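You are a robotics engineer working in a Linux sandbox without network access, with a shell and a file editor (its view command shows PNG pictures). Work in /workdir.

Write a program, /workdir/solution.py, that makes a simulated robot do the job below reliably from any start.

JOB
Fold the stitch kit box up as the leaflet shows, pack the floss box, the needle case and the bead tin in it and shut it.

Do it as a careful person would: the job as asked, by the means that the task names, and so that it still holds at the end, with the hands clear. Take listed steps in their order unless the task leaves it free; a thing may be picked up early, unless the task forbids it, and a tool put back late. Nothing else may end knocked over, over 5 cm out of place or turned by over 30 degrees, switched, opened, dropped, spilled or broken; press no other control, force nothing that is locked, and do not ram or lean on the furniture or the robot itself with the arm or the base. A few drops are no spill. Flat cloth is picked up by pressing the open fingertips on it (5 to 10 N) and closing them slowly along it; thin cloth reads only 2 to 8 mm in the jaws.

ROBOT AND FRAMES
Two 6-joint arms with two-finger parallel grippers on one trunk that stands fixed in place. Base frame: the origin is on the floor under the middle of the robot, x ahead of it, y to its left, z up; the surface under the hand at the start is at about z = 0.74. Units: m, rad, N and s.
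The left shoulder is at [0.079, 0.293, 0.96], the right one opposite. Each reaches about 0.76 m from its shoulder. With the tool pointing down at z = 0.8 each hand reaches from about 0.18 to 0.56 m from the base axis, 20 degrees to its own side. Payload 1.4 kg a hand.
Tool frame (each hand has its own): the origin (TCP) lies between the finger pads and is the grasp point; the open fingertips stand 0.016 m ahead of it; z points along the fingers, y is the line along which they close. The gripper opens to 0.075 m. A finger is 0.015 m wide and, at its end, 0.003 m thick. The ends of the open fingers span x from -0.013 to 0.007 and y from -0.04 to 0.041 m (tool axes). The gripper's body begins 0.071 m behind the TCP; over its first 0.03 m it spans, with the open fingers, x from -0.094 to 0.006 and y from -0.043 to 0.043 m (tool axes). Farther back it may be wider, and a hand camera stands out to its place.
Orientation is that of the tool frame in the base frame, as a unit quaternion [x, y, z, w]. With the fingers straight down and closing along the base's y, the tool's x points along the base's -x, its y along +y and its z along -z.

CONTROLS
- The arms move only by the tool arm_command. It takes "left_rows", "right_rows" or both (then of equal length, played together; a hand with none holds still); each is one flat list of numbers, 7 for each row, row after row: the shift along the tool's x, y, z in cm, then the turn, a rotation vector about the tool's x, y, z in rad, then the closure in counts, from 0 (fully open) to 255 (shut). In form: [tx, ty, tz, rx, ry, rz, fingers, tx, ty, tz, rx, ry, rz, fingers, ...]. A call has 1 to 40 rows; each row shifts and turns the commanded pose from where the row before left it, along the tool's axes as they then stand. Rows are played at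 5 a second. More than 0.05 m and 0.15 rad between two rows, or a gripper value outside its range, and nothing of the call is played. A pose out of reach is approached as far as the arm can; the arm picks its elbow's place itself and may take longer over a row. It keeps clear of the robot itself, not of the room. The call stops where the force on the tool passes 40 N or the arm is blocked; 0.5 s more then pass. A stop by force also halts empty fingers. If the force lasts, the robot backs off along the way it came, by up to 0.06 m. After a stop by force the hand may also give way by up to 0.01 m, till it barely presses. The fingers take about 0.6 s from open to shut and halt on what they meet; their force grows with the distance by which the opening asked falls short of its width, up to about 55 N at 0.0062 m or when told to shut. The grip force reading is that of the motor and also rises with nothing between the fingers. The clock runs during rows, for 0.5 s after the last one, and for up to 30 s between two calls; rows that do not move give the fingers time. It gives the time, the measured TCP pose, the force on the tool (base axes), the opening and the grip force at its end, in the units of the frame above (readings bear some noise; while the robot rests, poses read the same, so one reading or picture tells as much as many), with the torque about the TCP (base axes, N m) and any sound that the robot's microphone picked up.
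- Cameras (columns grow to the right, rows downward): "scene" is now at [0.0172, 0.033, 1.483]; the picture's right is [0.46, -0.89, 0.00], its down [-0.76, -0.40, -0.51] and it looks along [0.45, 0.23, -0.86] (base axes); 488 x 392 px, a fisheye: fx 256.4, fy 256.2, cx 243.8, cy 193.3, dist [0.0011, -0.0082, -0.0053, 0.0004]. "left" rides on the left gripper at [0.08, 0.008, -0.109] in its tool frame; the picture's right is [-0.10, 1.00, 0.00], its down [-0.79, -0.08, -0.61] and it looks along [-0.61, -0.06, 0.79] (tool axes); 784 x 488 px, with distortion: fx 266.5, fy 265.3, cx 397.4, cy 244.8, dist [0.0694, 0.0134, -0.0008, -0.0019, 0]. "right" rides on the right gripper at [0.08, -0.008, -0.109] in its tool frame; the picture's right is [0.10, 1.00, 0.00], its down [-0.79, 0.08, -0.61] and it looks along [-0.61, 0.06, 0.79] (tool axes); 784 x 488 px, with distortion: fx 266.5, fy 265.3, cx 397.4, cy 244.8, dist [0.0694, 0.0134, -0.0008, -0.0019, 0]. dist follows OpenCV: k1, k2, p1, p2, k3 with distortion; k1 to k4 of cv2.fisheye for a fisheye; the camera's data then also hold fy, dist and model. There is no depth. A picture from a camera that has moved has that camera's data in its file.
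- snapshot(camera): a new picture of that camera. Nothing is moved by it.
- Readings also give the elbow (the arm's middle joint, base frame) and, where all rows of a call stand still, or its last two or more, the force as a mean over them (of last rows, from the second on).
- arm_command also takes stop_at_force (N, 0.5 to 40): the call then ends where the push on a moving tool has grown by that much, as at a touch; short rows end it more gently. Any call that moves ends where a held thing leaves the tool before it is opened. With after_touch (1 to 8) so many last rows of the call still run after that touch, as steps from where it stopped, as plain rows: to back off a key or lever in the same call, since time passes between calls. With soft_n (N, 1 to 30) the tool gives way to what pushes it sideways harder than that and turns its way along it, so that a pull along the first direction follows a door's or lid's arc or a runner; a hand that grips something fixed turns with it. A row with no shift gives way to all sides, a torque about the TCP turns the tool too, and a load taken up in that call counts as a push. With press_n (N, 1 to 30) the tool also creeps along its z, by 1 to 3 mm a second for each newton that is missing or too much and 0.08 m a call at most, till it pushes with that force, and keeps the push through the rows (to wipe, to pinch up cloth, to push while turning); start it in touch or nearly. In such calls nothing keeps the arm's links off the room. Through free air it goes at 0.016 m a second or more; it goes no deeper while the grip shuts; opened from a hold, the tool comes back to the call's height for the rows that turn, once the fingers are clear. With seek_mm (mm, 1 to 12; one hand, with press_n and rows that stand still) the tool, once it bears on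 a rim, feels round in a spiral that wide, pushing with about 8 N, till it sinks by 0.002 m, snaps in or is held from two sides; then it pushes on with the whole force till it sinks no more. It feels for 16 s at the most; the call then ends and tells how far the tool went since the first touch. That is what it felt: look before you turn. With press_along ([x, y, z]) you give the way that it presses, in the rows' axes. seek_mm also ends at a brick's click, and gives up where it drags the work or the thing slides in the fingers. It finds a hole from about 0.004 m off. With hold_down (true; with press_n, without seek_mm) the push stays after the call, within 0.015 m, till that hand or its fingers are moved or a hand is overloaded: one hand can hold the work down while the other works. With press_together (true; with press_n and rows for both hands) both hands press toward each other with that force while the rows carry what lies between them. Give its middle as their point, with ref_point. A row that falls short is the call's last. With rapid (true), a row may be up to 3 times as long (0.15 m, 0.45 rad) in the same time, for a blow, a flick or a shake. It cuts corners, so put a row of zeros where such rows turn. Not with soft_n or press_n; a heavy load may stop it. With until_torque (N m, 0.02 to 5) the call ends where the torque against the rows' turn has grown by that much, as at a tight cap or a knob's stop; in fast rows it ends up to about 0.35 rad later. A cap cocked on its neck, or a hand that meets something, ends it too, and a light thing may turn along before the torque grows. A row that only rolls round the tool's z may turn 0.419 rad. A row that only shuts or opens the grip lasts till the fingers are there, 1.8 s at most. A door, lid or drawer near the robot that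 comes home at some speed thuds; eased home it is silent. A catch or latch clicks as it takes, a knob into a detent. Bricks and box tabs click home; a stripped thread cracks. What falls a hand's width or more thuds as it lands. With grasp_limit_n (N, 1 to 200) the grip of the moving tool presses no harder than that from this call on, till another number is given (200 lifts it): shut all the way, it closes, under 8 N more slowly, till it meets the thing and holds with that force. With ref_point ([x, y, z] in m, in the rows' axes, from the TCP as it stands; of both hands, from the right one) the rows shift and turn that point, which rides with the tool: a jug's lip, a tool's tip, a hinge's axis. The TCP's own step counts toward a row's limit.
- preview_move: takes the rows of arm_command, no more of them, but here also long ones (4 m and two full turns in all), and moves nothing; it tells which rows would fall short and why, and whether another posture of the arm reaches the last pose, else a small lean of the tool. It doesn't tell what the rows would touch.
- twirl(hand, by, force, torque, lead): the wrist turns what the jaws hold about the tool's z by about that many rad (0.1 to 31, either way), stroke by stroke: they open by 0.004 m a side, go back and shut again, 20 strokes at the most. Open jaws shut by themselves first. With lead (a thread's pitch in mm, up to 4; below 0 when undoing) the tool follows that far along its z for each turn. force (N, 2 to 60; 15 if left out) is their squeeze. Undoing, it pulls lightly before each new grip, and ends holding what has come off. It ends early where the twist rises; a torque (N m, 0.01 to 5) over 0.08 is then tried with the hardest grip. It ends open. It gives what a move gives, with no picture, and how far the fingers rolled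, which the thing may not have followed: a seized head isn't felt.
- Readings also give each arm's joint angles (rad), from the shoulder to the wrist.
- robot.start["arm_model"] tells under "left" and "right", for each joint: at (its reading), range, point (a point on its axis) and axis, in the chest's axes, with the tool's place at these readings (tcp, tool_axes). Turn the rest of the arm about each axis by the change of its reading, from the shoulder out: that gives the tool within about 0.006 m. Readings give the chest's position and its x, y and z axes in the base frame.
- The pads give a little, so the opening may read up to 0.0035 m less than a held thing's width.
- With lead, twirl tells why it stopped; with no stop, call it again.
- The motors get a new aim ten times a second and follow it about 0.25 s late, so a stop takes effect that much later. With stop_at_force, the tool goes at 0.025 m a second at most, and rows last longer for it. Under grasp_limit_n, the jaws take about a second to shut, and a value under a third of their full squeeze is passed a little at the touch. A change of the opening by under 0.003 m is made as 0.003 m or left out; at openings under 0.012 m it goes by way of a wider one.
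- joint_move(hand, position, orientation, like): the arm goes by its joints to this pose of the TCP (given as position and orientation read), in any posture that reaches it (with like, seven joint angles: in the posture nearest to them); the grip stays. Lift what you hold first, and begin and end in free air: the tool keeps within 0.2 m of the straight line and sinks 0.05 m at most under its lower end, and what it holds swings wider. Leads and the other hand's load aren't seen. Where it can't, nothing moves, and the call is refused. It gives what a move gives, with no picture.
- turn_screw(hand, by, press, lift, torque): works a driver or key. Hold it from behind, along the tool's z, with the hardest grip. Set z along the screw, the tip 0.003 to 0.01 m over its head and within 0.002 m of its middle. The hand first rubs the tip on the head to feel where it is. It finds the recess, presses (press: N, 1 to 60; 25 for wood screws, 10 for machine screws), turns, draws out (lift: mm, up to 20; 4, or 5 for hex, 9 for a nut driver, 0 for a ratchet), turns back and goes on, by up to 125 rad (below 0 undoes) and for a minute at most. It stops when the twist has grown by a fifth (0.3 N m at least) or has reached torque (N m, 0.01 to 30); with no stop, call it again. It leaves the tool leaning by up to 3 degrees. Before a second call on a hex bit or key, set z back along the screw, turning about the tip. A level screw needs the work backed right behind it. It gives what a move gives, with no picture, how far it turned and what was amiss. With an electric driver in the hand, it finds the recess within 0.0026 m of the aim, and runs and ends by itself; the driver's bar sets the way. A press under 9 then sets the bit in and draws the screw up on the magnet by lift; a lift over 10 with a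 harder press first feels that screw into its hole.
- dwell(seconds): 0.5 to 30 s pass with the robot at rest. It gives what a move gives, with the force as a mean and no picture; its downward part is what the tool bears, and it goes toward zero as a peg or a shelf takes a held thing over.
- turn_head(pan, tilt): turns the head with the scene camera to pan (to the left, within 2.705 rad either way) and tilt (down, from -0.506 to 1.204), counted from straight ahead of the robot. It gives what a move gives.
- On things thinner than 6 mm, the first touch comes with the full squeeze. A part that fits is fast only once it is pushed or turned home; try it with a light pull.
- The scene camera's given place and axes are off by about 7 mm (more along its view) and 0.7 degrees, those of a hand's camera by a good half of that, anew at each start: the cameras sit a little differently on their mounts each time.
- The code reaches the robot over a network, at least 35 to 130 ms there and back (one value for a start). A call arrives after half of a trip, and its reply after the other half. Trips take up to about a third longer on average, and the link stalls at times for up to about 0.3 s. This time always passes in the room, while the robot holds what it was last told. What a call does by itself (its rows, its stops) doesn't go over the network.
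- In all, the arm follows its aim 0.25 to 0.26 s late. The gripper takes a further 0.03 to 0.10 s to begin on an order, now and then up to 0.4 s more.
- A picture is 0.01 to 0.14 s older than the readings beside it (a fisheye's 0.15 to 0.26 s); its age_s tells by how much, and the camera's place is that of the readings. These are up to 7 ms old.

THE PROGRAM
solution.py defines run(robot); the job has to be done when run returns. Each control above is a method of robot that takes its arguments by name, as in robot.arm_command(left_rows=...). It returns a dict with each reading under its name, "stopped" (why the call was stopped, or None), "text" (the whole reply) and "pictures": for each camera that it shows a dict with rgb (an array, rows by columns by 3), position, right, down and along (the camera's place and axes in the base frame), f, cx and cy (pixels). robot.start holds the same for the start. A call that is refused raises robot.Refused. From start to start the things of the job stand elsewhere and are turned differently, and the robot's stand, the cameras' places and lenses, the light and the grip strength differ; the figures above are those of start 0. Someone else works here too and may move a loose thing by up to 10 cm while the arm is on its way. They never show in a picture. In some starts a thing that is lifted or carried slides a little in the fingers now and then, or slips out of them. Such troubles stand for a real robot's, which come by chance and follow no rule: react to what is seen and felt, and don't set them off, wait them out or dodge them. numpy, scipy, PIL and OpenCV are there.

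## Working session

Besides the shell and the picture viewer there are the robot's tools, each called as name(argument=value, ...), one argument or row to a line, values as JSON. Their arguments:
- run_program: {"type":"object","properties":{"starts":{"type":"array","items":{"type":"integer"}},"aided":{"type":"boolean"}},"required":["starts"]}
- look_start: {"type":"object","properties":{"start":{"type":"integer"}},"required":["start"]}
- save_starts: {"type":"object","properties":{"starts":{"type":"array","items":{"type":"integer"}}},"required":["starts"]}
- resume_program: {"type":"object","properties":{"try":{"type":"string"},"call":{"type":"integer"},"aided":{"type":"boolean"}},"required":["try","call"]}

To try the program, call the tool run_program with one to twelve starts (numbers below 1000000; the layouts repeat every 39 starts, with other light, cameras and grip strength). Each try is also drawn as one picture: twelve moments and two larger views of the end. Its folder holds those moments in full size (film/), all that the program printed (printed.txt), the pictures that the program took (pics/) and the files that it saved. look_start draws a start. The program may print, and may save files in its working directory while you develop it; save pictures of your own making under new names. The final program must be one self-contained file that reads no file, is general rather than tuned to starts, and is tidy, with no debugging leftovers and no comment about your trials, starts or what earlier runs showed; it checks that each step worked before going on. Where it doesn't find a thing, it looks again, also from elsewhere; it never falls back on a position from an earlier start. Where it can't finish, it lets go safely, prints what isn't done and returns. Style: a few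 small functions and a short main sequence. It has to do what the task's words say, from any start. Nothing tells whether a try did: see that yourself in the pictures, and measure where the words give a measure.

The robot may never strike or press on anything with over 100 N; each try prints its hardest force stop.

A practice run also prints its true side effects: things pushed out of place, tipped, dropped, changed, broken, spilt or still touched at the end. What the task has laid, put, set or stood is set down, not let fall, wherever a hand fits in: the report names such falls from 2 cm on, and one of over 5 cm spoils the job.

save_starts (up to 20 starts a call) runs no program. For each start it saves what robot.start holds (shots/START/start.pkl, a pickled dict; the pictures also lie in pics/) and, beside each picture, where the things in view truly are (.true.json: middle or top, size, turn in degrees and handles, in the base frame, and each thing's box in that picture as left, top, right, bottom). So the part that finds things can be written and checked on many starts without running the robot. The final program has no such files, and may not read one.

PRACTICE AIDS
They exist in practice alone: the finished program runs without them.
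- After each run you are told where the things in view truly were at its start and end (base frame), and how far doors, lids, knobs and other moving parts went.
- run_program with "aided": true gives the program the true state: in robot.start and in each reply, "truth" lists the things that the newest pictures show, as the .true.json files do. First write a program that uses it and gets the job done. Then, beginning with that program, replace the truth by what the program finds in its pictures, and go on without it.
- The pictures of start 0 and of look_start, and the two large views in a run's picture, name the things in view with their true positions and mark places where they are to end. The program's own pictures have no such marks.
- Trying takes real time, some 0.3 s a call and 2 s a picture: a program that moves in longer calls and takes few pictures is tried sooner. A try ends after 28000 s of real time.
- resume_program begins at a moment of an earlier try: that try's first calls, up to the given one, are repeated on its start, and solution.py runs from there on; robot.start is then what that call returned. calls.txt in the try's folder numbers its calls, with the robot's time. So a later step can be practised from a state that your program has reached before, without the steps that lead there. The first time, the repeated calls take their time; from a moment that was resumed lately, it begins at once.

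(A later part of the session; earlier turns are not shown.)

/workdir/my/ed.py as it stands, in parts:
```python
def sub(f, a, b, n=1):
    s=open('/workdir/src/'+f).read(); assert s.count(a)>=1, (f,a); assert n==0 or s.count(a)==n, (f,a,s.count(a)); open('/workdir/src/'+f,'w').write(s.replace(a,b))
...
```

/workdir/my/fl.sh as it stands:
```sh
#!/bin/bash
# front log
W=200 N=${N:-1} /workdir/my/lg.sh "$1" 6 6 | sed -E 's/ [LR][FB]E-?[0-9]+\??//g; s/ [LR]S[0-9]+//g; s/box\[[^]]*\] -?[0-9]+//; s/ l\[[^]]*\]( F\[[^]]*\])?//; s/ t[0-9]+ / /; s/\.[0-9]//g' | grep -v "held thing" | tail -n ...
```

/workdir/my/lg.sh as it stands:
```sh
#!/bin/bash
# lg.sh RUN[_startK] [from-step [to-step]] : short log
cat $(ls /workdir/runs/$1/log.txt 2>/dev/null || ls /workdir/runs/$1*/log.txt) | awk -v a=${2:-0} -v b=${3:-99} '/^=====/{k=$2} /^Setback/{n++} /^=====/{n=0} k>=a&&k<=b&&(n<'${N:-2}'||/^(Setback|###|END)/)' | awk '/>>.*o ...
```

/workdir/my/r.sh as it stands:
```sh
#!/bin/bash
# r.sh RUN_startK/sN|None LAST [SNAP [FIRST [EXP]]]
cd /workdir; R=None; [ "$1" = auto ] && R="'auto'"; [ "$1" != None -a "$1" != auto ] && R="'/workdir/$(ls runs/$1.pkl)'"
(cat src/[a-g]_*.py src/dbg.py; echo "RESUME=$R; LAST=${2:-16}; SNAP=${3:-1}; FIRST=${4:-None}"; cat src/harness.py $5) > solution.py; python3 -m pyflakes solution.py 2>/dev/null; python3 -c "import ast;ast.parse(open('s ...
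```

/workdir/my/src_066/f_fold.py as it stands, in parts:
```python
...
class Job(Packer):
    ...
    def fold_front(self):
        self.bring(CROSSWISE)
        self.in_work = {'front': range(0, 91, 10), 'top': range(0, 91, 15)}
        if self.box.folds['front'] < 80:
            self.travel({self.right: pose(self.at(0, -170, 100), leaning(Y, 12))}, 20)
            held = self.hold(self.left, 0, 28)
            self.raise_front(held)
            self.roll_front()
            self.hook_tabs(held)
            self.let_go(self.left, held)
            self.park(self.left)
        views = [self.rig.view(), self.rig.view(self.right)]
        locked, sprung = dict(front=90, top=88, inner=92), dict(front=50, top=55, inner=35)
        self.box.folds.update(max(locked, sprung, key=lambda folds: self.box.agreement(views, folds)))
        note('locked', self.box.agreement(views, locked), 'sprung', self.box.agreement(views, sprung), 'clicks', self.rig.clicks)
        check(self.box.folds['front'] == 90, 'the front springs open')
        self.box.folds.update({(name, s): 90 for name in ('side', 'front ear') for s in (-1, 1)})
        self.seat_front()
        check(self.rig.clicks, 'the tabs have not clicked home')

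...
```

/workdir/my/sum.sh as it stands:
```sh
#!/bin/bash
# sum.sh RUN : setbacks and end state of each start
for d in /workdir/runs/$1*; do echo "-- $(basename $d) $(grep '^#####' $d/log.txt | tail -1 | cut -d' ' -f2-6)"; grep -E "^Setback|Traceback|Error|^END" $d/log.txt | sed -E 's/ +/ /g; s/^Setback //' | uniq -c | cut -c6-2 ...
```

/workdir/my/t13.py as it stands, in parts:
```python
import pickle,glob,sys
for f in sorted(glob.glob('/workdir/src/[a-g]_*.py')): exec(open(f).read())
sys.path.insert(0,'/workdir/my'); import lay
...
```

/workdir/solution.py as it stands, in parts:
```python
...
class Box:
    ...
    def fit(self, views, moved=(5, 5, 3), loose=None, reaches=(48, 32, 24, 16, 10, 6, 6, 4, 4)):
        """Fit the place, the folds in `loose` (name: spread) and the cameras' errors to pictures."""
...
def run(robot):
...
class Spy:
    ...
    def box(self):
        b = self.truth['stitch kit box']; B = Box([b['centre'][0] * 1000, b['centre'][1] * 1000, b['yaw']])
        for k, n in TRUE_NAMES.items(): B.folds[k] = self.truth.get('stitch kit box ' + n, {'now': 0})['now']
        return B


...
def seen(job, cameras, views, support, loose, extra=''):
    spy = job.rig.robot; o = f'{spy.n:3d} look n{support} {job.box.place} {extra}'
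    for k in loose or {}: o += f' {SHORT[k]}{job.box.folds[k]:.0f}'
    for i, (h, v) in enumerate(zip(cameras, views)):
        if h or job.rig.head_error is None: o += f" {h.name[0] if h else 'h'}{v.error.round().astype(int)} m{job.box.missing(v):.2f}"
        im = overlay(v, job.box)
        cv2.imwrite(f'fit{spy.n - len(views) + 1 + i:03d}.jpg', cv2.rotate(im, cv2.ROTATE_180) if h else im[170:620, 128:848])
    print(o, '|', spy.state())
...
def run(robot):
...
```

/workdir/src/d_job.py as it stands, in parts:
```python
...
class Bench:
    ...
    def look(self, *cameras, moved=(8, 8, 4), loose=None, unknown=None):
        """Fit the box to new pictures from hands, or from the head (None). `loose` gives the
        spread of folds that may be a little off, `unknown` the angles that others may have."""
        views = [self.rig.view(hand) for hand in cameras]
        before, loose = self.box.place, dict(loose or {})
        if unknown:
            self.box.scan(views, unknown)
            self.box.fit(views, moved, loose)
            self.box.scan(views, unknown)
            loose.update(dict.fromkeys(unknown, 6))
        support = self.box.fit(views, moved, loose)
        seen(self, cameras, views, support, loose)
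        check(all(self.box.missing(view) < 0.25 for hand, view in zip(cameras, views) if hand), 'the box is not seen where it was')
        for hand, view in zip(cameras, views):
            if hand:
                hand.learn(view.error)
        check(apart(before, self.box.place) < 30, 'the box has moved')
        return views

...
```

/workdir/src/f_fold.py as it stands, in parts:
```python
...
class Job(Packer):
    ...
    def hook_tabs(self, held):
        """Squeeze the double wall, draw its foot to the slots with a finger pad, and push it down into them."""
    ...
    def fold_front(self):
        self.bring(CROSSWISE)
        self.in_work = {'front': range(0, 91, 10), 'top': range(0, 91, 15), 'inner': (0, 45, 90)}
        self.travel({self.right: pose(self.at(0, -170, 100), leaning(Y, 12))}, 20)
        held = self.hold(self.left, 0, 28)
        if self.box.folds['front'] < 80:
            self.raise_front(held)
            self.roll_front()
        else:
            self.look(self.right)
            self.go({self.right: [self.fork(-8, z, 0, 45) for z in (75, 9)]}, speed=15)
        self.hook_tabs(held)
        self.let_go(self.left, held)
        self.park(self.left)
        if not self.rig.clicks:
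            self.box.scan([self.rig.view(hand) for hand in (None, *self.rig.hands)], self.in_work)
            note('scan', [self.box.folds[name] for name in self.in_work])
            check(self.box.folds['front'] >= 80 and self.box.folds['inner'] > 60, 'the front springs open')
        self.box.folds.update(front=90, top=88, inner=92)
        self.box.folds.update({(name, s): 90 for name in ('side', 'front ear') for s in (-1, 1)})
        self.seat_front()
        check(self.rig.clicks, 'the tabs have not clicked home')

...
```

```bash
cd /workdir; my/sum.sh 072
```

```text
-- 072_start11 16 call 361 t816 True
 1 (pack the needle case): the needle case is not in the fingers
 1 END box[399. -19. 1.] 8 t0 BW87 LID93 FL87 LLW91 RLW93 fuv[27 20 13]-1? nuv[ 15 -29 11]-1? buv[-43 -8 12]77?
-- 072_start12 16 call 376 t824 True
 1 END box[398. -15. 1.] 9 t0 WT82.9 IW96.1 BW88 LID92 FL88 LLW91 RLW94 fuv[26 24 13]-2? nuv[ 20 -26 11]-1? buv[-44 -5 12]9?
-- 072_start14 16 call 381 t810 True
 1 (make room): the floss box is not in the fingers
 1 END box[399. -12. 1.] 10 t0 WT84.0 IW95.1 BW88 LID93 FL86 LLW91 RLW92 fuv[25 23 13]1? nuv[ 16 -28 11]0? buv[-45 -5 12]71?
-- 072_start15 16 call 380 t849 True
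 1 (fold the front over the ears): the front springs open
 1 END box[396. -19. 1.] 9 t0 WT84.0 IW95.1 BW88 LID92 FL88 LLW90 RLW94 fuv[29 21 13]0? nuv[ 23 -29 11]1? buv[-47 -10 12]23?
-- 072_start16 16 call 396 t855 True
 1 (fold the front over the ears): the front springs open
 1 END box[402. -15. 1.] 10 t0 WT84.0 IW95.1 BW88 LID92 FL88 LBE95 LLW91 RLW94 fuv[26 23 13]0? nuv[ 16 -28 11]0? buv[-44 -6 12]10?
-- 072_start17 16 call 376 t803 True
 1 (pack the bead tin): the bead tin is not in the fingers
 1 END box[400. -18. 1.] 8 t0 WT83.5 IW95.6 BW88 LID92 FL87 LLW92 RLW94 fuv[30 22 13]-1? nuv[ 21 -28 11]0? buv[-49 -7 12]14?
-- 072_start18 16 call 364 t794 True
 1 END box[398. -11. 1.] 11 t0 WT83.6 IW95.5 BW88 LID93 FL87 LLW91 RLW94 fuv[28 24 13]-1? nuv[ 18 -26 11]0? buv[-44 -4 12]63?
-- 072_start19 16 call 357 t756 True
 1 (make room): the needle case is not where it was
 1 END box[400. -12. 1.] 9 t0 WT84.3 BW88 LID92 FL88 LLW91 RLW93 fuv[29 23 13]0? nuv[ 19 -27 11]-1? buv[-45 -6 12]-10?
-- 072_start20 16 call 353 t764 True
 1 END box[401. -22. 1.] 10 t0 WT84.8 BW87 LID92 FL87 LLW92 RLW94 fuv[29 25 13]-1? nuv[ 18 -26 11]0? buv[-46 -3 12]-16?
-- 072_start6 16 call 387 t846 True
 1 (fold the front over the ears): the front springs open
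 1 END box[406. -22. 1.] 7 t0 WT83.7 IW95.4 BW88 LID92 FL88 LLW91 RLW94 fuv[27 24 13]0? nuv[ 19 -27 11]0? buv[-44 -8 12]45?
-- 072_start8 16 call 383 t834 True
 1 (fold the front over the ears): the front springs open
 1 (pack the bead tin): the bead tin is not in the fingers
 1 END box[399. -16. 1.] 9 t0 BW87 LID92 FL87 LLW91 RLW93 fuv[30 21 13]0? nuv[ 23 -29 11]0? buv[-45 -8 12]-4?
-- 072_start9 16 call 368 t814 True
 1 (make room): the needle case is not where it was
 1 END box[396. -20. 1.] 9 t0 WT85.0 BW88 LID92 FL87 LLW90 RLW92 fuv[29 23 13]-1? nuv[ 23 -26 11]0? buv[-49 -7 12]28?
```

```bash
cd /workdir; cp -r src my/src_072; for s in 6 8 15 16; do echo "== $s"; N=9 my/fl.sh 072_start$s 70 | grep -vE "under|over [0-9]" | tail -n +6 | cut -c1-110; done; for s in 11 14 17 8; do N=9 W=200 my/lg.sh 072_start$s | grep -B2 -E "Setback.*not in the fingers" | sed -E 's/\.[0-9]\b//g'; done
```

```text
== 6
182 roll r[-3 -73 47] F[0 3 0] w58 |  FW86 WT38 IW1
183 roll r[-3 -49 32] F[3 3 -4] w42 |  FW90 WT97 IW10
184 roll r[-4 -53 2] F[3 4 -6] w32 |  FW90 WT97 IW52
185 gap24 r[-3 -57 4] F[1 1 4] w25 |  FW88 WT95 IW64
187 gap14 r[-3 -62 4] F[-2 -2 1] w13 |  FW89 WT70 IW105
188 hook r[-2 -82 15] F[-5 -19 3] w28 |  FW89 WT70 IW109
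189 hook r[-3 -80 2] F[0 -12 -12] w27 |  FW89 WT80 IW100
190 hook r[-2 -77 4] F[2 -1 -4] w27 |  FW89 WT80 IW100
 note scan [90, 60, 45]
Setback (fold the front over the ears): the front springs open
201 look n447 [400 65 0] share 06 |  FW89? WT80 IW99?
205 look n987 [400 65 0] FW90 WT75 IW45 r[-1 3 2 1 1 -5] |  FW89 WT80 IW99?
209 look n150 [399 64 0] |  FW89 WT80 IW99
212 look n152 [399 65 0] r[-2 -1 1 0 2 -5] |  FW89 WT80 IW99
214 gap24 r[-4 -58 7] F[-1 -1 2] w24 |  FW89 WT80 IW98
215 gap14 r[-4 -63 7 ] F[0 -1 1] w14 |  FW89 WT80 IW98
 >>216 heard: click, click
216 hook r[-5 -82 15] F[-1 -14 2] w29 |  FW89 WT80 IW99
217 hook r[-6 -79 4] F[4 -6 -14] w29 |  FW89 WT81 IW99
218 hook r[-5 -76 6] F[-3 -7 -5] w28 |  FW89 WT81 IW99
224 look n112 [398 65 0] r[-5 -6 -3 -1 1 -5] |  FW89 WT81 IW98
225 seated r[-7 -64 47] F[-1 -1 -22] w31 |  FW89 WT85 IW93
##### 6 call 226 True  FW89 WT85 IW93
== 8
165 roll r[-2 -75 42] F[1 3 0] w58 |  FW90 WT34 IW1
166 roll r[-1 -50 30] F[2 2 -4] w41 |  FW90 WT97 IW13
167 roll r[-3 -53 2] F[-5 -3 -7] w33 |  FW90 WT97 IW52
168 gap24 r[-2 -57 5] F[-2 -1 0] w26 |  FW88 WT95 IW64
170 gap14 r[-0 -66 5] F[1 1 1] w14 |  FW89 WT69 IW108
171 hook r[-1 -83 10] F[-2 -15 5] w28 |  FW89 WT70 IW109
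172 hook r[-3 -81 2] F[1 -10 -11] w27 |  FW89 WT77 IW102
173 hook r[-2 -79 4] F[3 -1 -5] w27 |  FW89 WT77 IW102
 note scan [90, 90, 0]
Setback (fold the front over the ears): the front springs open
184 look n398 [396 58 2] share 07 |  FW89? WT77 IW101?
188 look n940 [396 58 2] FW88 WT90 IW-0 r[-1 0 -1 -1 3 4] |  FW89 WT77 IW101?
192 look n141 [396 57 2] |  FW89 WT77 IW101
195 look n132 [396 58 2] r[1 -9 -4 -2 3 4] |  FW89 WT77 IW101
197 gap24 r[-1 -58 6] F[-2 -1 1] w24 |  FW89 WT78 IW100
198 gap14 r[-1 -64 6 ] F[-2 -1 0] w14 |  FW89 WT78 IW100
 >>199 heard: click, click
199 hook r[-3 -83 12] F[-2 -15 3] w28 |  FW89 WT80 IW99
200 hook r[-5 -80 3] F[2 -8 -12] w28 |  FW89 WT80 IW99
201 hook r[-4 -78 5] F[-2 -5 -6] w27 |  FW89 WT80 IW99
207 look n104 [395 59 2] r[9 -13 -7 -4 2 4] |  FW89 WT80 IW98
208 seated r[-2 -65 44] F[0 -1 -22] w29 |  FW89 WT87 IW91
##### 6 call 209 True  FW89 WT87 IW91
== 15
177 look n452 [404 71 -2] FW33 WT27 IW44 r[6 -4 -9 -1 2 -1] m05 |  FW45 WT29 IW1
178 roll r[1 -77 47] F[2 3 -1] w58 |  FW83 WT37 IW2
179 roll r[1 -53 30] F[2 2 -5] w41 |  FW90 WT95 IW10
180 roll r[1 -56 -3] F[4 4 -7] w33 |  FW90 WT97 IW52
181 gap24 r[1 -59 -0] F[0 -1 2] w26 |  FW88 WT95 IW63
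183 gap14 r[3 -67 6] F[2 1 1] w14 |  FW89 WT70 IW105
184 hook r[5 -83 14] F[-2 -15 4] w28 |  FW89 WT70 IW109
185 hook r[4 -82 -3 ] F[1 -10 -9] w28 |  FW89 WT79 IW100
186 hook r[5 -79 -1] F[-5 -9 -3] w27 |  FW89 WT79 IW100
 note scan [90, 60, 45]
Setback (fold the front over the ears): the front springs open
197 look n369 [403 72 -2] share 03 |  FW89? WT79 IW99?
201 look n862 [402 72 -2] FW89 WT59 IW45 r[3 -4 -1 -1 2 -1] |  FW89? WT79 IW99
205 look n127 [401 71 -2] |  FW89 WT79 IW99
208 look n150 [402 73 -2] r[4 -7 -2 -2 1 -1] |  FW89 WT79 IW99
 >>210 heard: click, click
210 gap24 r[4 -60 9] F[-1 -1 -1] w24 |  FW89 WT79 IW99
211 gap14 r[2 -67 6] F[-2 -3 1] w14 |  FW89 WT79 IW99
212 hook r[2 -85 13] F[-1 -15 4] w28 |  FW89 WT80 IW100
213 hook r[1 -83 2] F[1 -10 -12] w27 |  FW89 WT80 IW99
214 hook r[1 -80 4] F[-3 -6 -3] w26 |  FW89 WT80 IW99
220 look n95 [404 71 -2] r[6 -9 -3 -3 1 -1] |  FW89 WT80 IW98
221 seated r[3 -68 45] F[2 0 -22] w30 |  FW89 WT85 IW93
##### 6 call 222 True  FW89 WT85 IW93
== 16
193 roll r[0 -53 33] F[2 3 -4] w42 |  FW90 WT93 IW10
194 roll r[-0 -55 1] F[-3 -3 -6] w34 |  FW90 WT97 IW50
195 gap24 r[-0 -60 4] F[-2 -1 3] w25 |  FW88 WT94 IW65
197 gap14 r[-0 -66 5] F[-2 -1 1] w15 |  FW89 WT70 IW106
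198 hook r[-0 -86 14] F[-1 -15 3] w29 |  FW89 WT70 IW109
199 hook r[-1 -84 2] F[3 -9 -12] w29 |  FW89 WT79 IW100
200 hook r[-1 -81 4] F[2 -2 -5] w28 |  FW89 WT79 IW100
 note scan [90, 60, 45]
Setback (fold the front over the ears): the front springs open
211 look n420 [404 68 0] share 06 |  FW89? WT79 IW99?
215 look n858 [404 70 0] FW88 WT59 IW45 r[0 1 2 0 2 -2] |  FW89? WT79 IW99
219 look n141 [403 68 1 ] |  FW89 WT79 IW99
222 look n143 [403 69 1] r[1 -5 -1 -1 2 -2] |  FW89 WT79 IW99
224 gap24 r[-3 -62 6] F[-1 -1 0] w24 |  FW89 WT79 IW99
225 gap14 r[-3 -66 6] F[-2 -3 1] w14 |  FW89 WT79 IW99
 >>226 heard: click, click
226 hook r[-3 -85 14 ] F[-2 -15 3] w28 |  FW89 WT80 IW100
227 hook r[-4 -84 3] F[0 -10 -12] w28 |  FW89 WT81 IW99
228 hook r[-3 -81 5] F[-6 -9 -5] w27 |  FW89 WT81 IW99
234 look n93 [406 67 1] r[1 -9 -3 -2 1 -2] |  FW89 WT80 IW98
235 seated r[-2 -67 46] F[1 1 -22] w31 |  FW89 WT85 IW93
##### 6 call 236 True  FW89 WT85 IW93
299 hover [428 -447 157] lean 0 | fuv[27 22 13]-1 n[430 -447 8]-22 b[341 -369 9]62
300 grasped t694 r[430 -446 1] F[-1 0 1] | fuv[27 22 13]-1 n[365 -449 8]-23 b[341 -369 9]62
Setback (pack the needle case): the needle case is not in the fingers
 15 hover [515 -234 -14] lean 0 | f[517 -236 10]-14 n[353 -98 8]-24 b[496 -156 9]-89
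 16 grasped t27 r[515 -235 4] F[2 -1 0] | f[466 -230 10]-14 n[353 -98 8]-24 b[496 -156 9]-89
Setback (make room): the floss box is not in the fingers
328 hover [435 -284 118] lean 0 | fuv[30 22 13]-1 nuv[22 -26 11]0 b[435 -285 9]27
329 grasped t715 r[436 -280 5] F[-1 0 0] | fuv[30 22 13]-1 nuv[22 -26 11]0 b[457 -219 9]27
Setback (pack the bead tin): the bead tin is not in the fingers
335 hover [506 -377 61] lean 0 | fuv[30 21 13]0 nuv[23 -28 11]0 b[508 -377 9]-20
336 grasped t746 r[504 -376 2] F[2 -1 0] | fuv[30 21 13]0 nuv[23 -28 11]0 b[421 -411 9]-20
Setback (pack the bead tin): the bead tin is not in the fingers
```

```bash
cd /workdir; cat > /tmp/e.py <<'EOF'
exec(open('/workdir/my/ed.py').read())
F='f_fold.py'
sub(F, ", 'top': range(0, 91, 15), 'inner': (0, 45, 90)}", ", 'top': range(0, 91, 15)}")
sub(F, "        self.hook_tabs(held)\n", "        self.in_work['inner'] = (0, 45, 90)\n        self.hook_tabs(held)\n")
sub(F, "self.box.folds['front'] >= 80 and self.box.folds['inner'] > 60,", "self.box.folds['front'] >= 80,")
sub('d_job.py', "        support = self.box.fit(views, moved, loose)\n        seen(self, cameras, views, support, loose)", "        support = self.box.fit(views, moved, loose)\n        seen(self, cameras, views, support, loose)")
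EOF
python3 /tmp/e.py; cat > my/final.py <<'EOF'
import glob,re,ast,subprocess,sys
src=''.join(open(f).read() for f in sorted(glob.glob('/workdir/src/[a-g]_*.py')))
out=[l.replace('support = ','') for l in src.split('\n') if not re.match(r'\s*(show|seen|note|show_items)\(',l)]
text='\n'.join(out); ast.parse(text)
open('/workdir/solution.py','w').write(text)
print(len(out),'lines; longest',max(map(len,out)))
print(subprocess.run([sys.executable,'-m','pyflakes','/workdir/solution.py'],capture_output=True,text=True))
EOF
python3 my/final.py; grep -nE "show|seen\(|[^.]note\(|print" solution.py
```

```text
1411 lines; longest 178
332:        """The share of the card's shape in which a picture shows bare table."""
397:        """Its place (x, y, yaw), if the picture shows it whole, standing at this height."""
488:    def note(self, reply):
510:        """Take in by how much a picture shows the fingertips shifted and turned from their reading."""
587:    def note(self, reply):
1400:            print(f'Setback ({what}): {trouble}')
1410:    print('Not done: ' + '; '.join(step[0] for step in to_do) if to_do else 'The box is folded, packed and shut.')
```

```bash
cd /workdir; my/r.sh None 16 0
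```

```text
(no output)
```

run_program(
  starts=[139,147,148,149,150,151,153,154,155,141,127,143],
  aided=true,
)

```text
start 139: the program ran to its end; ended at 792 s after 373 calls; force stops 0; side effects: none; picture: runs/073_start139/film.png
truly, at the start (base frame, m): stitch kit box middle [0.513, 0.204, 0.741], turned 26.0 degrees; floss box middle [0.565, -0.049, 0.75], turned 156.0 degrees; stitch kit box inside top [0.512, 0.206, 0.743], turned 26.0 degrees; needle case middle [0.343, -0.073, 0.748], turned 90.0 degrees; bead tin middle [0.371, -0.221, 0.749], turned -1.0 degrees; stitch kit box left back ear middle [0.372, 0.241, 0.741], turned to 0.0 degrees (shut 90.0, open 0.0); stitch kit box left lid wing middle [0.34, 0.33, 0.741], turned to 0.0 degrees (shut 90.0, open 0.0); stitch kit box left side middle [0.413, 0.156, 0.741], turned to 0.0 degrees (shut 90.0, open 0.0); stitch kit box back wall middle [0.471, 0.29, 0.741], turned to -0.0 degrees (shut 90.0, open 0.0); stitch kit box lid middle [0.431, 0.372, 0.741], turned to 0.0 degrees (shut 90.0, open 0.0); stitch kit box left front ear middle [0.456, 0.068, 0.741], turned to -0.0 degrees (shut 90.0, open 0.0); stitch kit box lid flap middle [0.393, 0.449, 0.741], turned to 0.0 degrees (shut 90.0, open 0.0); stitch kit box right back ear middle [0.57, 0.338, 0.741], turned to 0.0 degrees (shut 90.0, open 0.0); stitch kit box front wall middle [0.555, 0.118, 0.741], turned to -0.0 degrees (shut 90.0, open 0.0); stitch kit box right lid wing middle [0.519, 0.418, 0.741], turned to 0.0 degrees (shut 90.0, open 0.0); stitch kit box right side middle [0.612, 0.253, 0.741], turned to 0.0 degrees (shut 90.0, open 0.0)
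truly, at the end (base frame, m): stitch kit box middle [0.393, -0.016, 0.741], turned 10.0 degrees; stitch kit box inside top [0.393, -0.014, 0.743], turned 10.0 degrees; stitch kit box wall top middle [0.405, -0.084, 0.79], turned to 84.3 degrees (shut 90.0, open 0.0); stitch kit box front wall middle [0.405, -0.087, 0.766], turned to 89.4 degrees (shut 90.0, open 0.0); stitch kit box inner wall middle [0.404, -0.08, 0.767], turned to 94.9 degrees (shut 90.0, open 0.0); stitch kit box lid flap middle [0.403, -0.075, 0.77], turned to 87.2 degrees (shut 90.0, open 0.0); stitch kit box back wall middle [0.38, 0.055, 0.766], turned to 87.4 degrees (shut 90.0, open 0.0); stitch kit box left back ear middle [0.322, 0.041, 0.765], turned to 90.1 degrees (shut 90.0, open 0.0); stitch kit box left side middle [0.308, -0.031, 0.766], turned to 90.4 degrees (shut 90.0, open 0.0); stitch kit box left lid wing middle [0.312, -0.026, 0.772], turned to 91.1 degrees (shut 90.0, open 0.0); stitch kit box right back ear middle [0.439, 0.062, 0.766], turned to 89.6 degrees (shut 90.0, open 0.0); stitch kit box lid middle [0.392, -0.009, 0.79], turned to 92.4 degrees (shut 90.0, open 0.0); stitch kit box right lid wing middle [0.472, 0.002, 0.772], turned to 93.6 degrees (shut 90.0, open 0.0); stitch kit box right side middle [0.478, -0.001, 0.766], turned to 89.8 degrees (shut 90.0, open 0.0)
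truly, parts that move: stitch kit box left back ear turns from 90 (shut) to 0 (open) degrees: 0 at the start, -32.4 to 172 on the way, 90.1 at the end; stitch kit box left lid wing turns from 90 (shut) to 0 (open) degrees: 0 at the start, -1.4 to 154.5 on the way, 91.1 at the end; stitch kit box left side turns from 90 (shut) to 0 (open) degrees: 0 at the start, 0 to 147.8 on the way, 90.4 at the end; stitch kit box back wall turns from 90 (shut) to 0 (open) degrees: -0 at the start, -0.9 to 90.8 on the way, 87.4 at the end; stitch kit box lid turns from 90 (shut) to 0 (open) degrees: 0 at the start, -1 to 92.4 on the way, 92.4 at the end; stitch kit box left front ear turns from 90 (shut) to 0 (open) degrees: -0 at the start, -32.4 to 157.3 on the way, 89.6 at the end; stitch kit box lid flap turns from 90 (shut) to 0 (open) degrees: 0 at the start, -16.7 to 128.6 on the way, 87.2 at the end; stitch kit box right back ear turns from 90 (shut) to 0 (open) degrees: 0 at the start, -72 to 162.5 on the way, 89.6 at the end

start 147: the program ran to its end; ended at 784 s after 365 calls; force stops 0; side effects: none; picture: runs/073_start147/film.png
truly, at the start (base frame, m): stitch kit box middle [0.438, 0.141, 0.741], turned -8.0 degrees; floss box middle [0.599, -0.104, 0.75], turned -28.0 degrees; stitch kit box inside top [0.439, 0.143, 0.743], turned -8.0 degrees; needle case middle [0.396, -0.176, 0.748], turned 168.0 degrees; bead tin middle [0.595, -0.22, 0.749], turned -100.0 degrees; stitch kit box left side middle [0.329, 0.157, 0.741], turned to 0.0 degrees (shut 90.0, open 0.0); stitch kit box left front ear middle [0.315, 0.06, 0.741], turned to -0.0 degrees (shut 90.0, open 0.0); stitch kit box left back ear middle [0.342, 0.251, 0.741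], turned to 0.0 degrees (shut 90.0, open 0.0); stitch kit box front wall middle [0.425, 0.046, 0.741], turned to -0.0 degrees (shut 90.0, open 0.0); stitch kit box wall top middle [0.421, 0.019, 0.741], turned to -0.0 degrees (shut 90.0, open 0.0); stitch kit box inner wall middle [0.418, -0.007, 0.741], turned to 0.0 degrees (shut 90.0, open 0.0); stitch kit box back wall middle [0.452, 0.236, 0.741], turned to -0.0 degrees (shut 90.0, open 0.0); stitch kit box left lid wing middle [0.366, 0.343, 0.741], turned to 0.0 degrees (shut 90.0, open 0.0); stitch kit box right side middle [0.548, 0.126, 0.741], turned to 0.0 degrees (shut 90.0, open 0.0); stitch kit box right front ear middle [0.534, 0.029, 0.741], turned to -0.0 degrees (shut 90.0, open 0.0); stitch kit box lid middle [0.464, 0.326, 0.741], turned to 0.0 degrees (shut 90.0, open 0.0)
truly, at the end (base frame, m): stitch kit box middle [0.407, -0.017, 0.741], turned 8.0 degrees; stitch kit box inside top [0.407, -0.015, 0.743], turned 8.0 degrees; stitch kit box wall top middle [0.417, -0.085, 0.79], turned to 83.5 degrees (shut 90.0, open 0.0); stitch kit box front wall middle [0.417, -0.088, 0.766], turned to 89.4 degrees (shut 90.0, open 0.0); stitch kit box inner wall middle [0.416, -0.081, 0.767], turned to 95.6 degrees (shut 90.0, open 0.0); stitch kit box lid flap middle [0.415, -0.077, 0.769], turned to 87.5 degrees (shut 90.0, open 0.0); stitch kit box back wall middle [0.398, 0.055, 0.766], turned to 88.0 degrees (shut 90.0, open 0.0); stitch kit box left back ear middle [0.339, 0.04, 0.766], turned to 94.8 degrees (shut 90.0, open 0.0); stitch kit box left side middle [0.322, -0.028, 0.766], turned to 89.8 degrees (shut 90.0, open 0.0); stitch kit box left lid wing middle [0.326, -0.024, 0.771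], turned to 91.2 degrees (shut 90.0, open 0.0); stitch kit box right back ear middle [0.458, 0.057, 0.766], turned to 94.8 degrees (shut 90.0, open 0.0); stitch kit box lid middle [0.406, -0.01, 0.789], turned to 92.3 degrees (shut 90.0, open 0.0); stitch kit box right lid wing middle [0.487, -0.002, 0.771], turned to 93.2 degrees (shut 90.0, open 0.0); stitch kit box right side middle [0.493, -0.005, 0.766], turned to 89.8 degrees (shut 90.0, open 0.0); leaflet middle [0.755, 0.204, 0.873], turned -102.0 degrees
truly, parts that move: stitch kit box left side turns from 90 (shut) to 0 (open) degrees: 0 at the start, 0 to 158.8 on the way, 89.8 at the end; stitch kit box left front ear turns from 90 (shut) to 0 (open) degrees: -0 at the start, -71.7 to 149.3 on the way, 89.6 at the end; stitch kit box left back ear turns from 90 (shut) to 0 (open) degrees: 0 at the start, -71.7 to 172 on the way, 94.8 at the end; stitch kit box front wall turns from 90 (shut) to 0 (open) degrees: -0 at the start, -0 to 90.5 on the way, 89.4 at the end; stitch kit box wall top turns from 90 (shut) to 0 (open) degrees: -0 at the start, -0 to 97.5 on the way, 83.5 at the end; stitch kit box inner wall turns from 90 (shut) to 0 (open) degrees: 0 at the start, 0 to 109.2 on the way, 95.6 at the end; stitch kit box back wall turns from 90 (shut) to 0 (open) degrees: -0 at the start, -0.9 to 90.8 on the way, 88 at the end; stitch kit box left lid wing turns from 90 (shut) to 0 (open) degrees: 0 at the start, -0.9 to 153.4 on the way, 91.2 at the end

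start 148: the program ran to its end; ended at 788 s after 365 calls; force stops 0; side effects: none; picture: runs/073_start148/film.png
truly, at the start (base frame, m): stitch kit box middle [0.48, 0.06, 0.741], turned 19.0 degrees; floss box middle [0.587, -0.349, 0.75], turned -31.0 degrees; stitch kit box inside top [0.479, 0.062, 0.743], turned 19.0 degrees; needle case middle [0.515, -0.2, 0.748], turned 74.0 degrees; bead tin middle [0.403, -0.189, 0.749], turned -134.0 degrees; stitch kit box left side middle [0.376, 0.023, 0.741], turned to 0.0 degrees (shut 90.0, open 0.0); stitch kit box left back ear middle [0.344, 0.113, 0.741], turned to 0.0 degrees (shut 90.0, open 0.0); stitch kit box left front ear middle [0.408, -0.069, 0.741], turned to -0.0 degrees (shut 90.0, open 0.0); stitch kit box left lid wing middle [0.322, 0.205, 0.741], turned to 0.0 degrees (shut 90.0, open 0.0); stitch kit box back wall middle [0.448, 0.15, 0.741], turned to -0.0 degrees (shut 90.0, open 0.0); stitch kit box front wall middle [0.512, -0.03, 0.741], turned to -0.0 degrees (shut 90.0, open 0.0); stitch kit box lid middle [0.418, 0.236, 0.741], turned to -0.0 degrees (shut 90.0, open 0.0); stitch kit box wall top middle [0.521, -0.056, 0.741], turned to -0.0 degrees (shut 90.0, open 0.0); stitch kit box inner wall middle [0.53, -0.081, 0.741], turned to 0.0 degrees (shut 90.0, open 0.0); stitch kit box lid flap middle [0.389, 0.317, 0.741], turned to 0.0 degrees (shut 90.0, open 0.0); stitch kit box right side middle [0.584, 0.097, 0.741], turned to 0.0 degrees (shut 90.0, open 0.0)
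truly, at the end (base frame, m): stitch kit box middle [0.404, -0.024, 0.741], turned 9.0 degrees; stitch kit box inside top [0.403, -0.022, 0.743], turned 9.0 degrees; stitch kit box wall top middle [0.414, -0.092, 0.79], turned to 83.6 degrees (shut 90.0, open 0.0); stitch kit box front wall middle [0.414, -0.095, 0.766], turned to 89.4 degrees (shut 90.0, open 0.0); stitch kit box inner wall middle [0.413, -0.088, 0.767], turned to 95.5 degrees (shut 90.0, open 0.0); stitch kit box lid flap middle [0.413, -0.084, 0.769], turned to 87.3 degrees (shut 90.0, open 0.0); stitch kit box back wall middle [0.393, 0.048, 0.766], turned to 87.9 degrees (shut 90.0, open 0.0); stitch kit box left side middle [0.318, -0.037, 0.766], turned to 89.9 degrees (shut 90.0, open 0.0); stitch kit box left lid wing middle [0.323, -0.032, 0.771], turned to 91.5 degrees (shut 90.0, open 0.0); stitch kit box left back ear middle [0.335, 0.033, 0.766], turned to 94.1 degrees (shut 90.0, open 0.0); stitch kit box lid middle [0.403, -0.018, 0.789], turned to 92.5 degrees (shut 90.0, open 0.0); stitch kit box right back ear middle [0.453, 0.051, 0.766], turned to 93.3 degrees (shut 90.0, open 0.0); stitch kit box right lid wing middle [0.483, -0.008, 0.771], turned to 93.3 degrees (shut 90.0, open 0.0); stitch kit box right side middle [0.489, -0.011, 0.766], turned to 89.7 degrees (shut 90.0, open 0.0)
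truly, parts that move: stitch kit box left side turns from 90 (shut) to 0 (open) degrees: 0 at the start, 0 to 145 on the way, 89.9 at the end; stitch kit box left back ear turns from 90 (shut) to 0 (open) degrees: 0 at the start, -24.5 to 172 on the way, 94.1 at the end; stitch kit box left front ear turns from 90 (shut) to 0 (open) degrees: -0 at the start, -24.6 to 148.7 on the way, 89.6 at the end; stitch kit box left lid wing turns from 90 (shut) to 0 (open) degrees: 0 at the start, -1.5 to 154 on the way, 91.5 at the end; stitch kit box back wall turns from 90 (shut) to 0 (open) degrees: -0 at the start, -1 to 90.8 on the way, 87.9 at the end; stitch kit box front wall turns from 90 (shut) to 0 (open) degrees: -0 at the start, -0 to 90.5 on the way, 89.4 at the end; stitch kit box lid turns from 90 (shut) to 0 (open) degrees: -0 at the start, -0.7 to 92.6 on the way, 92.5 at the end; stitch kit box wall top turns from 90 (shut) to 0 (open) degrees: -0 at the start, -0 to 96.5 on the way, 83.6 at the end

start 149: the program ran to its end; ended at 790 s after 370 calls; force stops 0; side effects: none; picture: runs/073_start149/film.png
truly, at the start (base frame, m): stitch kit box middle [0.417, 0.144, 0.741], turned -38.0 degrees; floss box middle [0.501, -0.234, 0.75], turned 13.0 degrees; stitch kit box inside top [0.418, 0.145, 0.743], turned -38.0 degrees; needle case middle [0.401, -0.206, 0.748], turned 55.0 degrees; bead tin middle [0.39, -0.119, 0.749], turned -131.0 degrees; stitch kit box wall top middle [0.342, 0.046, 0.741], turned to -0.0 degrees (shut 90.0, open 0.0); stitch kit box front wall middle [0.359, 0.068, 0.741], turned to -0.0 degrees (shut 90.0, open 0.0); stitch kit box inner wall middle [0.326, 0.025, 0.741], turned to 0.0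 degrees (shut 90.0, open 0.0); stitch kit box left front ear middle [0.27, 0.134, 0.741], turned to -0.0 degrees (shut 90.0, open 0.0); stitch kit box right front ear middle [0.445, -0.001, 0.741], turned to -0.0 degrees (shut 90.0, open 0.0); stitch kit box left side middle [0.329, 0.211, 0.741], turned to 0.0 degrees (shut 90.0, open 0.0); stitch kit box right side middle [0.505, 0.076, 0.741], turned to 0.0 degrees (shut 90.0, open 0.0); stitch kit box back wall middle [0.475, 0.22, 0.741], turned to -0.0 degrees (shut 90.0, open 0.0); stitch kit box left back ear middle [0.387, 0.286, 0.741], turned to 0.0 degrees (shut 90.0, open 0.0); stitch kit box right back ear middle [0.563, 0.152, 0.741], turned to 0.0 degrees (shut 90.0, open 0.0); stitch kit box lid middle [0.53, 0.291, 0.741], turned to 0.0 degrees (shut 90.0, open 0.0)
truly, at the end (base frame, m): stitch kit box middle [0.409, -0.019, 0.741], turned 9.0 degrees; stitch kit box inside top [0.408, -0.018, 0.743], turned 9.0 degrees; stitch kit box wall top middle [0.419, -0.087, 0.79], turned to 85.2 degrees (shut 90.0, open 0.0); stitch kit box front wall middle [0.42, -0.09, 0.766], turned to 89.4 degrees (shut 90.0, open 0.0); stitch kit box inner wall middle [0.418, -0.083, 0.766], turned to 93.9 degrees (shut 90.0, open 0.0); stitch kit box lid flap middle [0.418, -0.079, 0.769], turned to 86.9 degrees (shut 90.0, open 0.0); stitch kit box back wall middle [0.398, 0.052, 0.766], turned to 87.5 degrees (shut 90.0, open 0.0); stitch kit box left back ear middle [0.34, 0.039, 0.766], turned to 90.2 degrees (shut 90.0, open 0.0); stitch kit box left side middle [0.323, -0.032, 0.766], turned to 89.9 degrees (shut 90.0, open 0.0); stitch kit box left lid wing middle [0.327, -0.028, 0.771], turned to 90.6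 degrees (shut 90.0, open 0.0); stitch kit box right back ear middle [0.458, 0.057, 0.766], turned to 90.6 degrees (shut 90.0, open 0.0); stitch kit box lid middle [0.408, -0.012, 0.789], turned to 92.7 degrees (shut 90.0, open 0.0); stitch kit box right lid wing middle [0.488, -0.003, 0.771], turned to 94.1 degrees (shut 90.0, open 0.0); stitch kit box right side middle [0.494, -0.006, 0.766], turned to 89.6 degrees (shut 90.0, open 0.0)
truly, parts that move: stitch kit box wall top turns from 90 (shut) to 0 (open) degrees: -0 at the start, -0.1 to 97.6 on the way, 85.2 at the end; stitch kit box front wall turns from 90 (shut) to 0 (open) degrees: -0 at the start, -0.1 to 90.5 on the way, 89.4 at the end; stitch kit box inner wall turns from 90 (shut) to 0 (open) degrees: 0 at the start, -0.7 to 109.4 on the way, 93.9 at the end; stitch kit box left front ear turns from 90 (shut) to 0 (open) degrees: -0 at the start, -65.1 to 155.7 on the way, 89.6 at the end; stitch kit box right front ear turns from 90 (shut) to 0 (open) degrees: -0 at the start, -71.6 to 154 on the way, 89.6 at the end; stitch kit box left side turns from 90 (shut) to 0 (open) degrees: 0 at the start, 0 to 157 on the way, 89.9 at the end; stitch kit box right side turns from 90 (shut) to 0 (open) degrees: 0 at the start, 0 to 158.7 on the way, 89.6 at the end; stitch kit box back wall turns from 90 (shut) to 0 (open) degrees: -0 at the start, -1.1 to 90.8 on the way, 87.5 at the end

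start 150: the program ran to its end; ended at 795 s after 377 calls; force stops 0; side effects: none; picture: runs/073_start150/film.png
truly, at the start (base frame, m): stitch kit box middle [0.405, 0.108, 0.741], turned -25.0 degrees; floss box middle [0.542, -0.07, 0.75], turned 65.0 degrees; stitch kit box inside top [0.405, 0.11, 0.743], turned -25.0 degrees; needle case middle [0.444, -0.215, 0.748], turned -78.0 degrees; bead tin middle [0.282, -0.113, 0.749], turned 76.0 degrees; stitch kit box inner wall middle [0.341, -0.028, 0.741], turned to 0.0 degrees (shut 90.0, open 0.0); stitch kit box left front ear middle [0.263, 0.067, 0.741], turned to -0.0 degrees (shut 90.0, open 0.0); stitch kit box wall top middle [0.353, -0.003, 0.741], turned to -0.0 degrees (shut 90.0, open 0.0); stitch kit box right front ear middle [0.464, -0.027, 0.741], turned to -0.0 degrees (shut 90.0, open 0.0); stitch kit box left side middle [0.304, 0.155, 0.741], turned to 0.0 degrees (shut 90.0, open 0.0); stitch kit box front wall middle [0.364, 0.021, 0.741], turned to -0.0 degrees (shut 90.0, open 0.0); stitch kit box left back ear middle [0.345, 0.241, 0.741], turned to 0.0 degrees (shut 90.0, open 0.0); stitch kit box back wall middle [0.445, 0.195, 0.741], turned to -0.0 degrees (shut 90.0, open 0.0); stitch kit box right side middle [0.505, 0.061, 0.741], turned to 0.0 degrees (shut 90.0, open 0.0); stitch kit box left lid wing middle [0.394, 0.322, 0.741], turned to 0.0 degrees (shut 90.0, open 0.0); stitch kit box right back ear middle [0.545, 0.148, 0.741], turned to 0.0 degrees (shut 90.0, open 0.0)
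truly, at the end (base frame, m): stitch kit box middle [0.402, -0.018, 0.741], turned 9.0 degrees; stitch kit box inside top [0.402, -0.016, 0.743], turned 9.0 degrees; stitch kit box wall top middle [0.413, -0.086, 0.79], turned to 84.8 degrees (shut 90.0, open 0.0); stitch kit box front wall middle [0.413, -0.089, 0.766], turned to 89.4 degrees (shut 90.0, open 0.0); stitch kit box inner wall middle [0.412, -0.082, 0.766], turned to 94.3 degrees (shut 90.0, open 0.0); stitch kit box lid flap middle [0.411, -0.077, 0.763], turned to 84.4 degrees (shut 90.0, open 0.0); stitch kit box back wall middle [0.391, 0.054, 0.766], turned to 87.6 degrees (shut 90.0, open 0.0); stitch kit box left back ear middle [0.333, 0.04, 0.765], turned to 90.1 degrees (shut 90.0, open 0.0); stitch kit box left side middle [0.317, -0.031, 0.766], turned to 90.0 degrees (shut 90.0, open 0.0); stitch kit box left lid wing middle [0.321, -0.025, 0.768], turned to 90.8 degrees (shut 90.0, open 0.0); stitch kit box right back ear middle [0.45, 0.059, 0.765], turned to 89.7 degrees (shut 90.0, open 0.0); stitch kit box lid middle [0.401, -0.011, 0.786], turned to 95.2 degrees (shut 90.0, open 0.0); stitch kit box right lid wing middle [0.481, -0.001, 0.768], turned to 93.1 degrees (shut 90.0, open 0.0); stitch kit box right side middle [0.488, -0.005, 0.766], turned to 90.0 degrees (shut 90.0, open 0.0)
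truly, parts that move: stitch kit box inner wall turns from 90 (shut) to 0 (open) degrees: 0 at the start, 0 to 109.6 on the way, 94.3 at the end; stitch kit box left front ear turns from 90 (shut) to 0 (open) degrees: -0 at the start, -72.8 to 145.7 on the way, 89.6 at the end; stitch kit box wall top turns from 90 (shut) to 0 (open) degrees: -0 at the start, -0 to 97.5 on the way, 84.8 at the end; stitch kit box right front ear turns from 90 (shut) to 0 (open) degrees: -0 at the start, -45.7 to 146.7 on the way, 89.6 at the end; stitch kit box left side turns from 90 (shut) to 0 (open) degrees: 0 at the start, 0 to 159.1 on the way, 90 at the end; stitch kit box front wall turns from 90 (shut) to 0 (open) degrees: -0 at the start, -0 to 90.6 on the way, 89.4 at the end; stitch kit box left back ear turns from 90 (shut) to 0 (open) degrees: 0 at the start, -72.7 to 172 on the way, 90.1 at the end; stitch kit box back wall turns from 90 (shut) to 0 (open) degrees: -0 at the start, -1 to 90.8 on the way, 87.6 at the end

start 151: the program ran to its end; ended at 853 s after 386 calls; force stops 0; side effects: none; picture: runs/073_start151/film.png
truly, at the start (base frame, m): stitch kit box middle [0.414, 0.286, 0.741], turned -1.0 degrees; floss box middle [0.624, -0.071, 0.75], turned 100.0 degrees; stitch kit box inside top [0.414, 0.288, 0.743], turned -1.0 degrees; needle case middle [0.372, -0.207, 0.748], turned -139.0 degrees; bead tin middle [0.49, 0.06, 0.749], turned -122.0 degrees; stitch kit box left side middle [0.304, 0.288, 0.741], turned to 0.0 degrees (shut 90.0, open 0.0); stitch kit box left back ear middle [0.306, 0.383, 0.741], turned to 0.0 degrees (shut 90.0, open 0.0); stitch kit box back wall middle [0.416, 0.382, 0.741], turned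 to -0.0 degrees (shut 90.0, open 0.0); stitch kit box left front ear middle [0.302, 0.191, 0.741], turned to -0.0 degrees (shut 90.0, open 0.0); stitch kit box front wall middle [0.412, 0.19, 0.741], turned to -0.0 degrees (shut 90.0, open 0.0); stitch kit box wall top middle [0.412, 0.163, 0.741], turned to -0.0 degrees (shut 90.0, open 0.0); stitch kit box inner wall middle [0.411, 0.136, 0.741], turned to 0.0 degrees (shut 90.0, open 0.0); stitch kit box right side middle [0.525, 0.284, 0.741], turned to 0.0 degrees (shut 90.0, open 0.0); stitch kit box left lid wing middle [0.318, 0.477, 0.741], turned to 0.0 degrees (shut 90.0, open 0.0); stitch kit box lid middle [0.418, 0.472, 0.741], turned to 0.0 degrees (shut 90.0, open 0.0); stitch kit box right back ear middle [0.526, 0.379, 0.741], turned to 0.0 degrees (shut 90.0, open 0.0)
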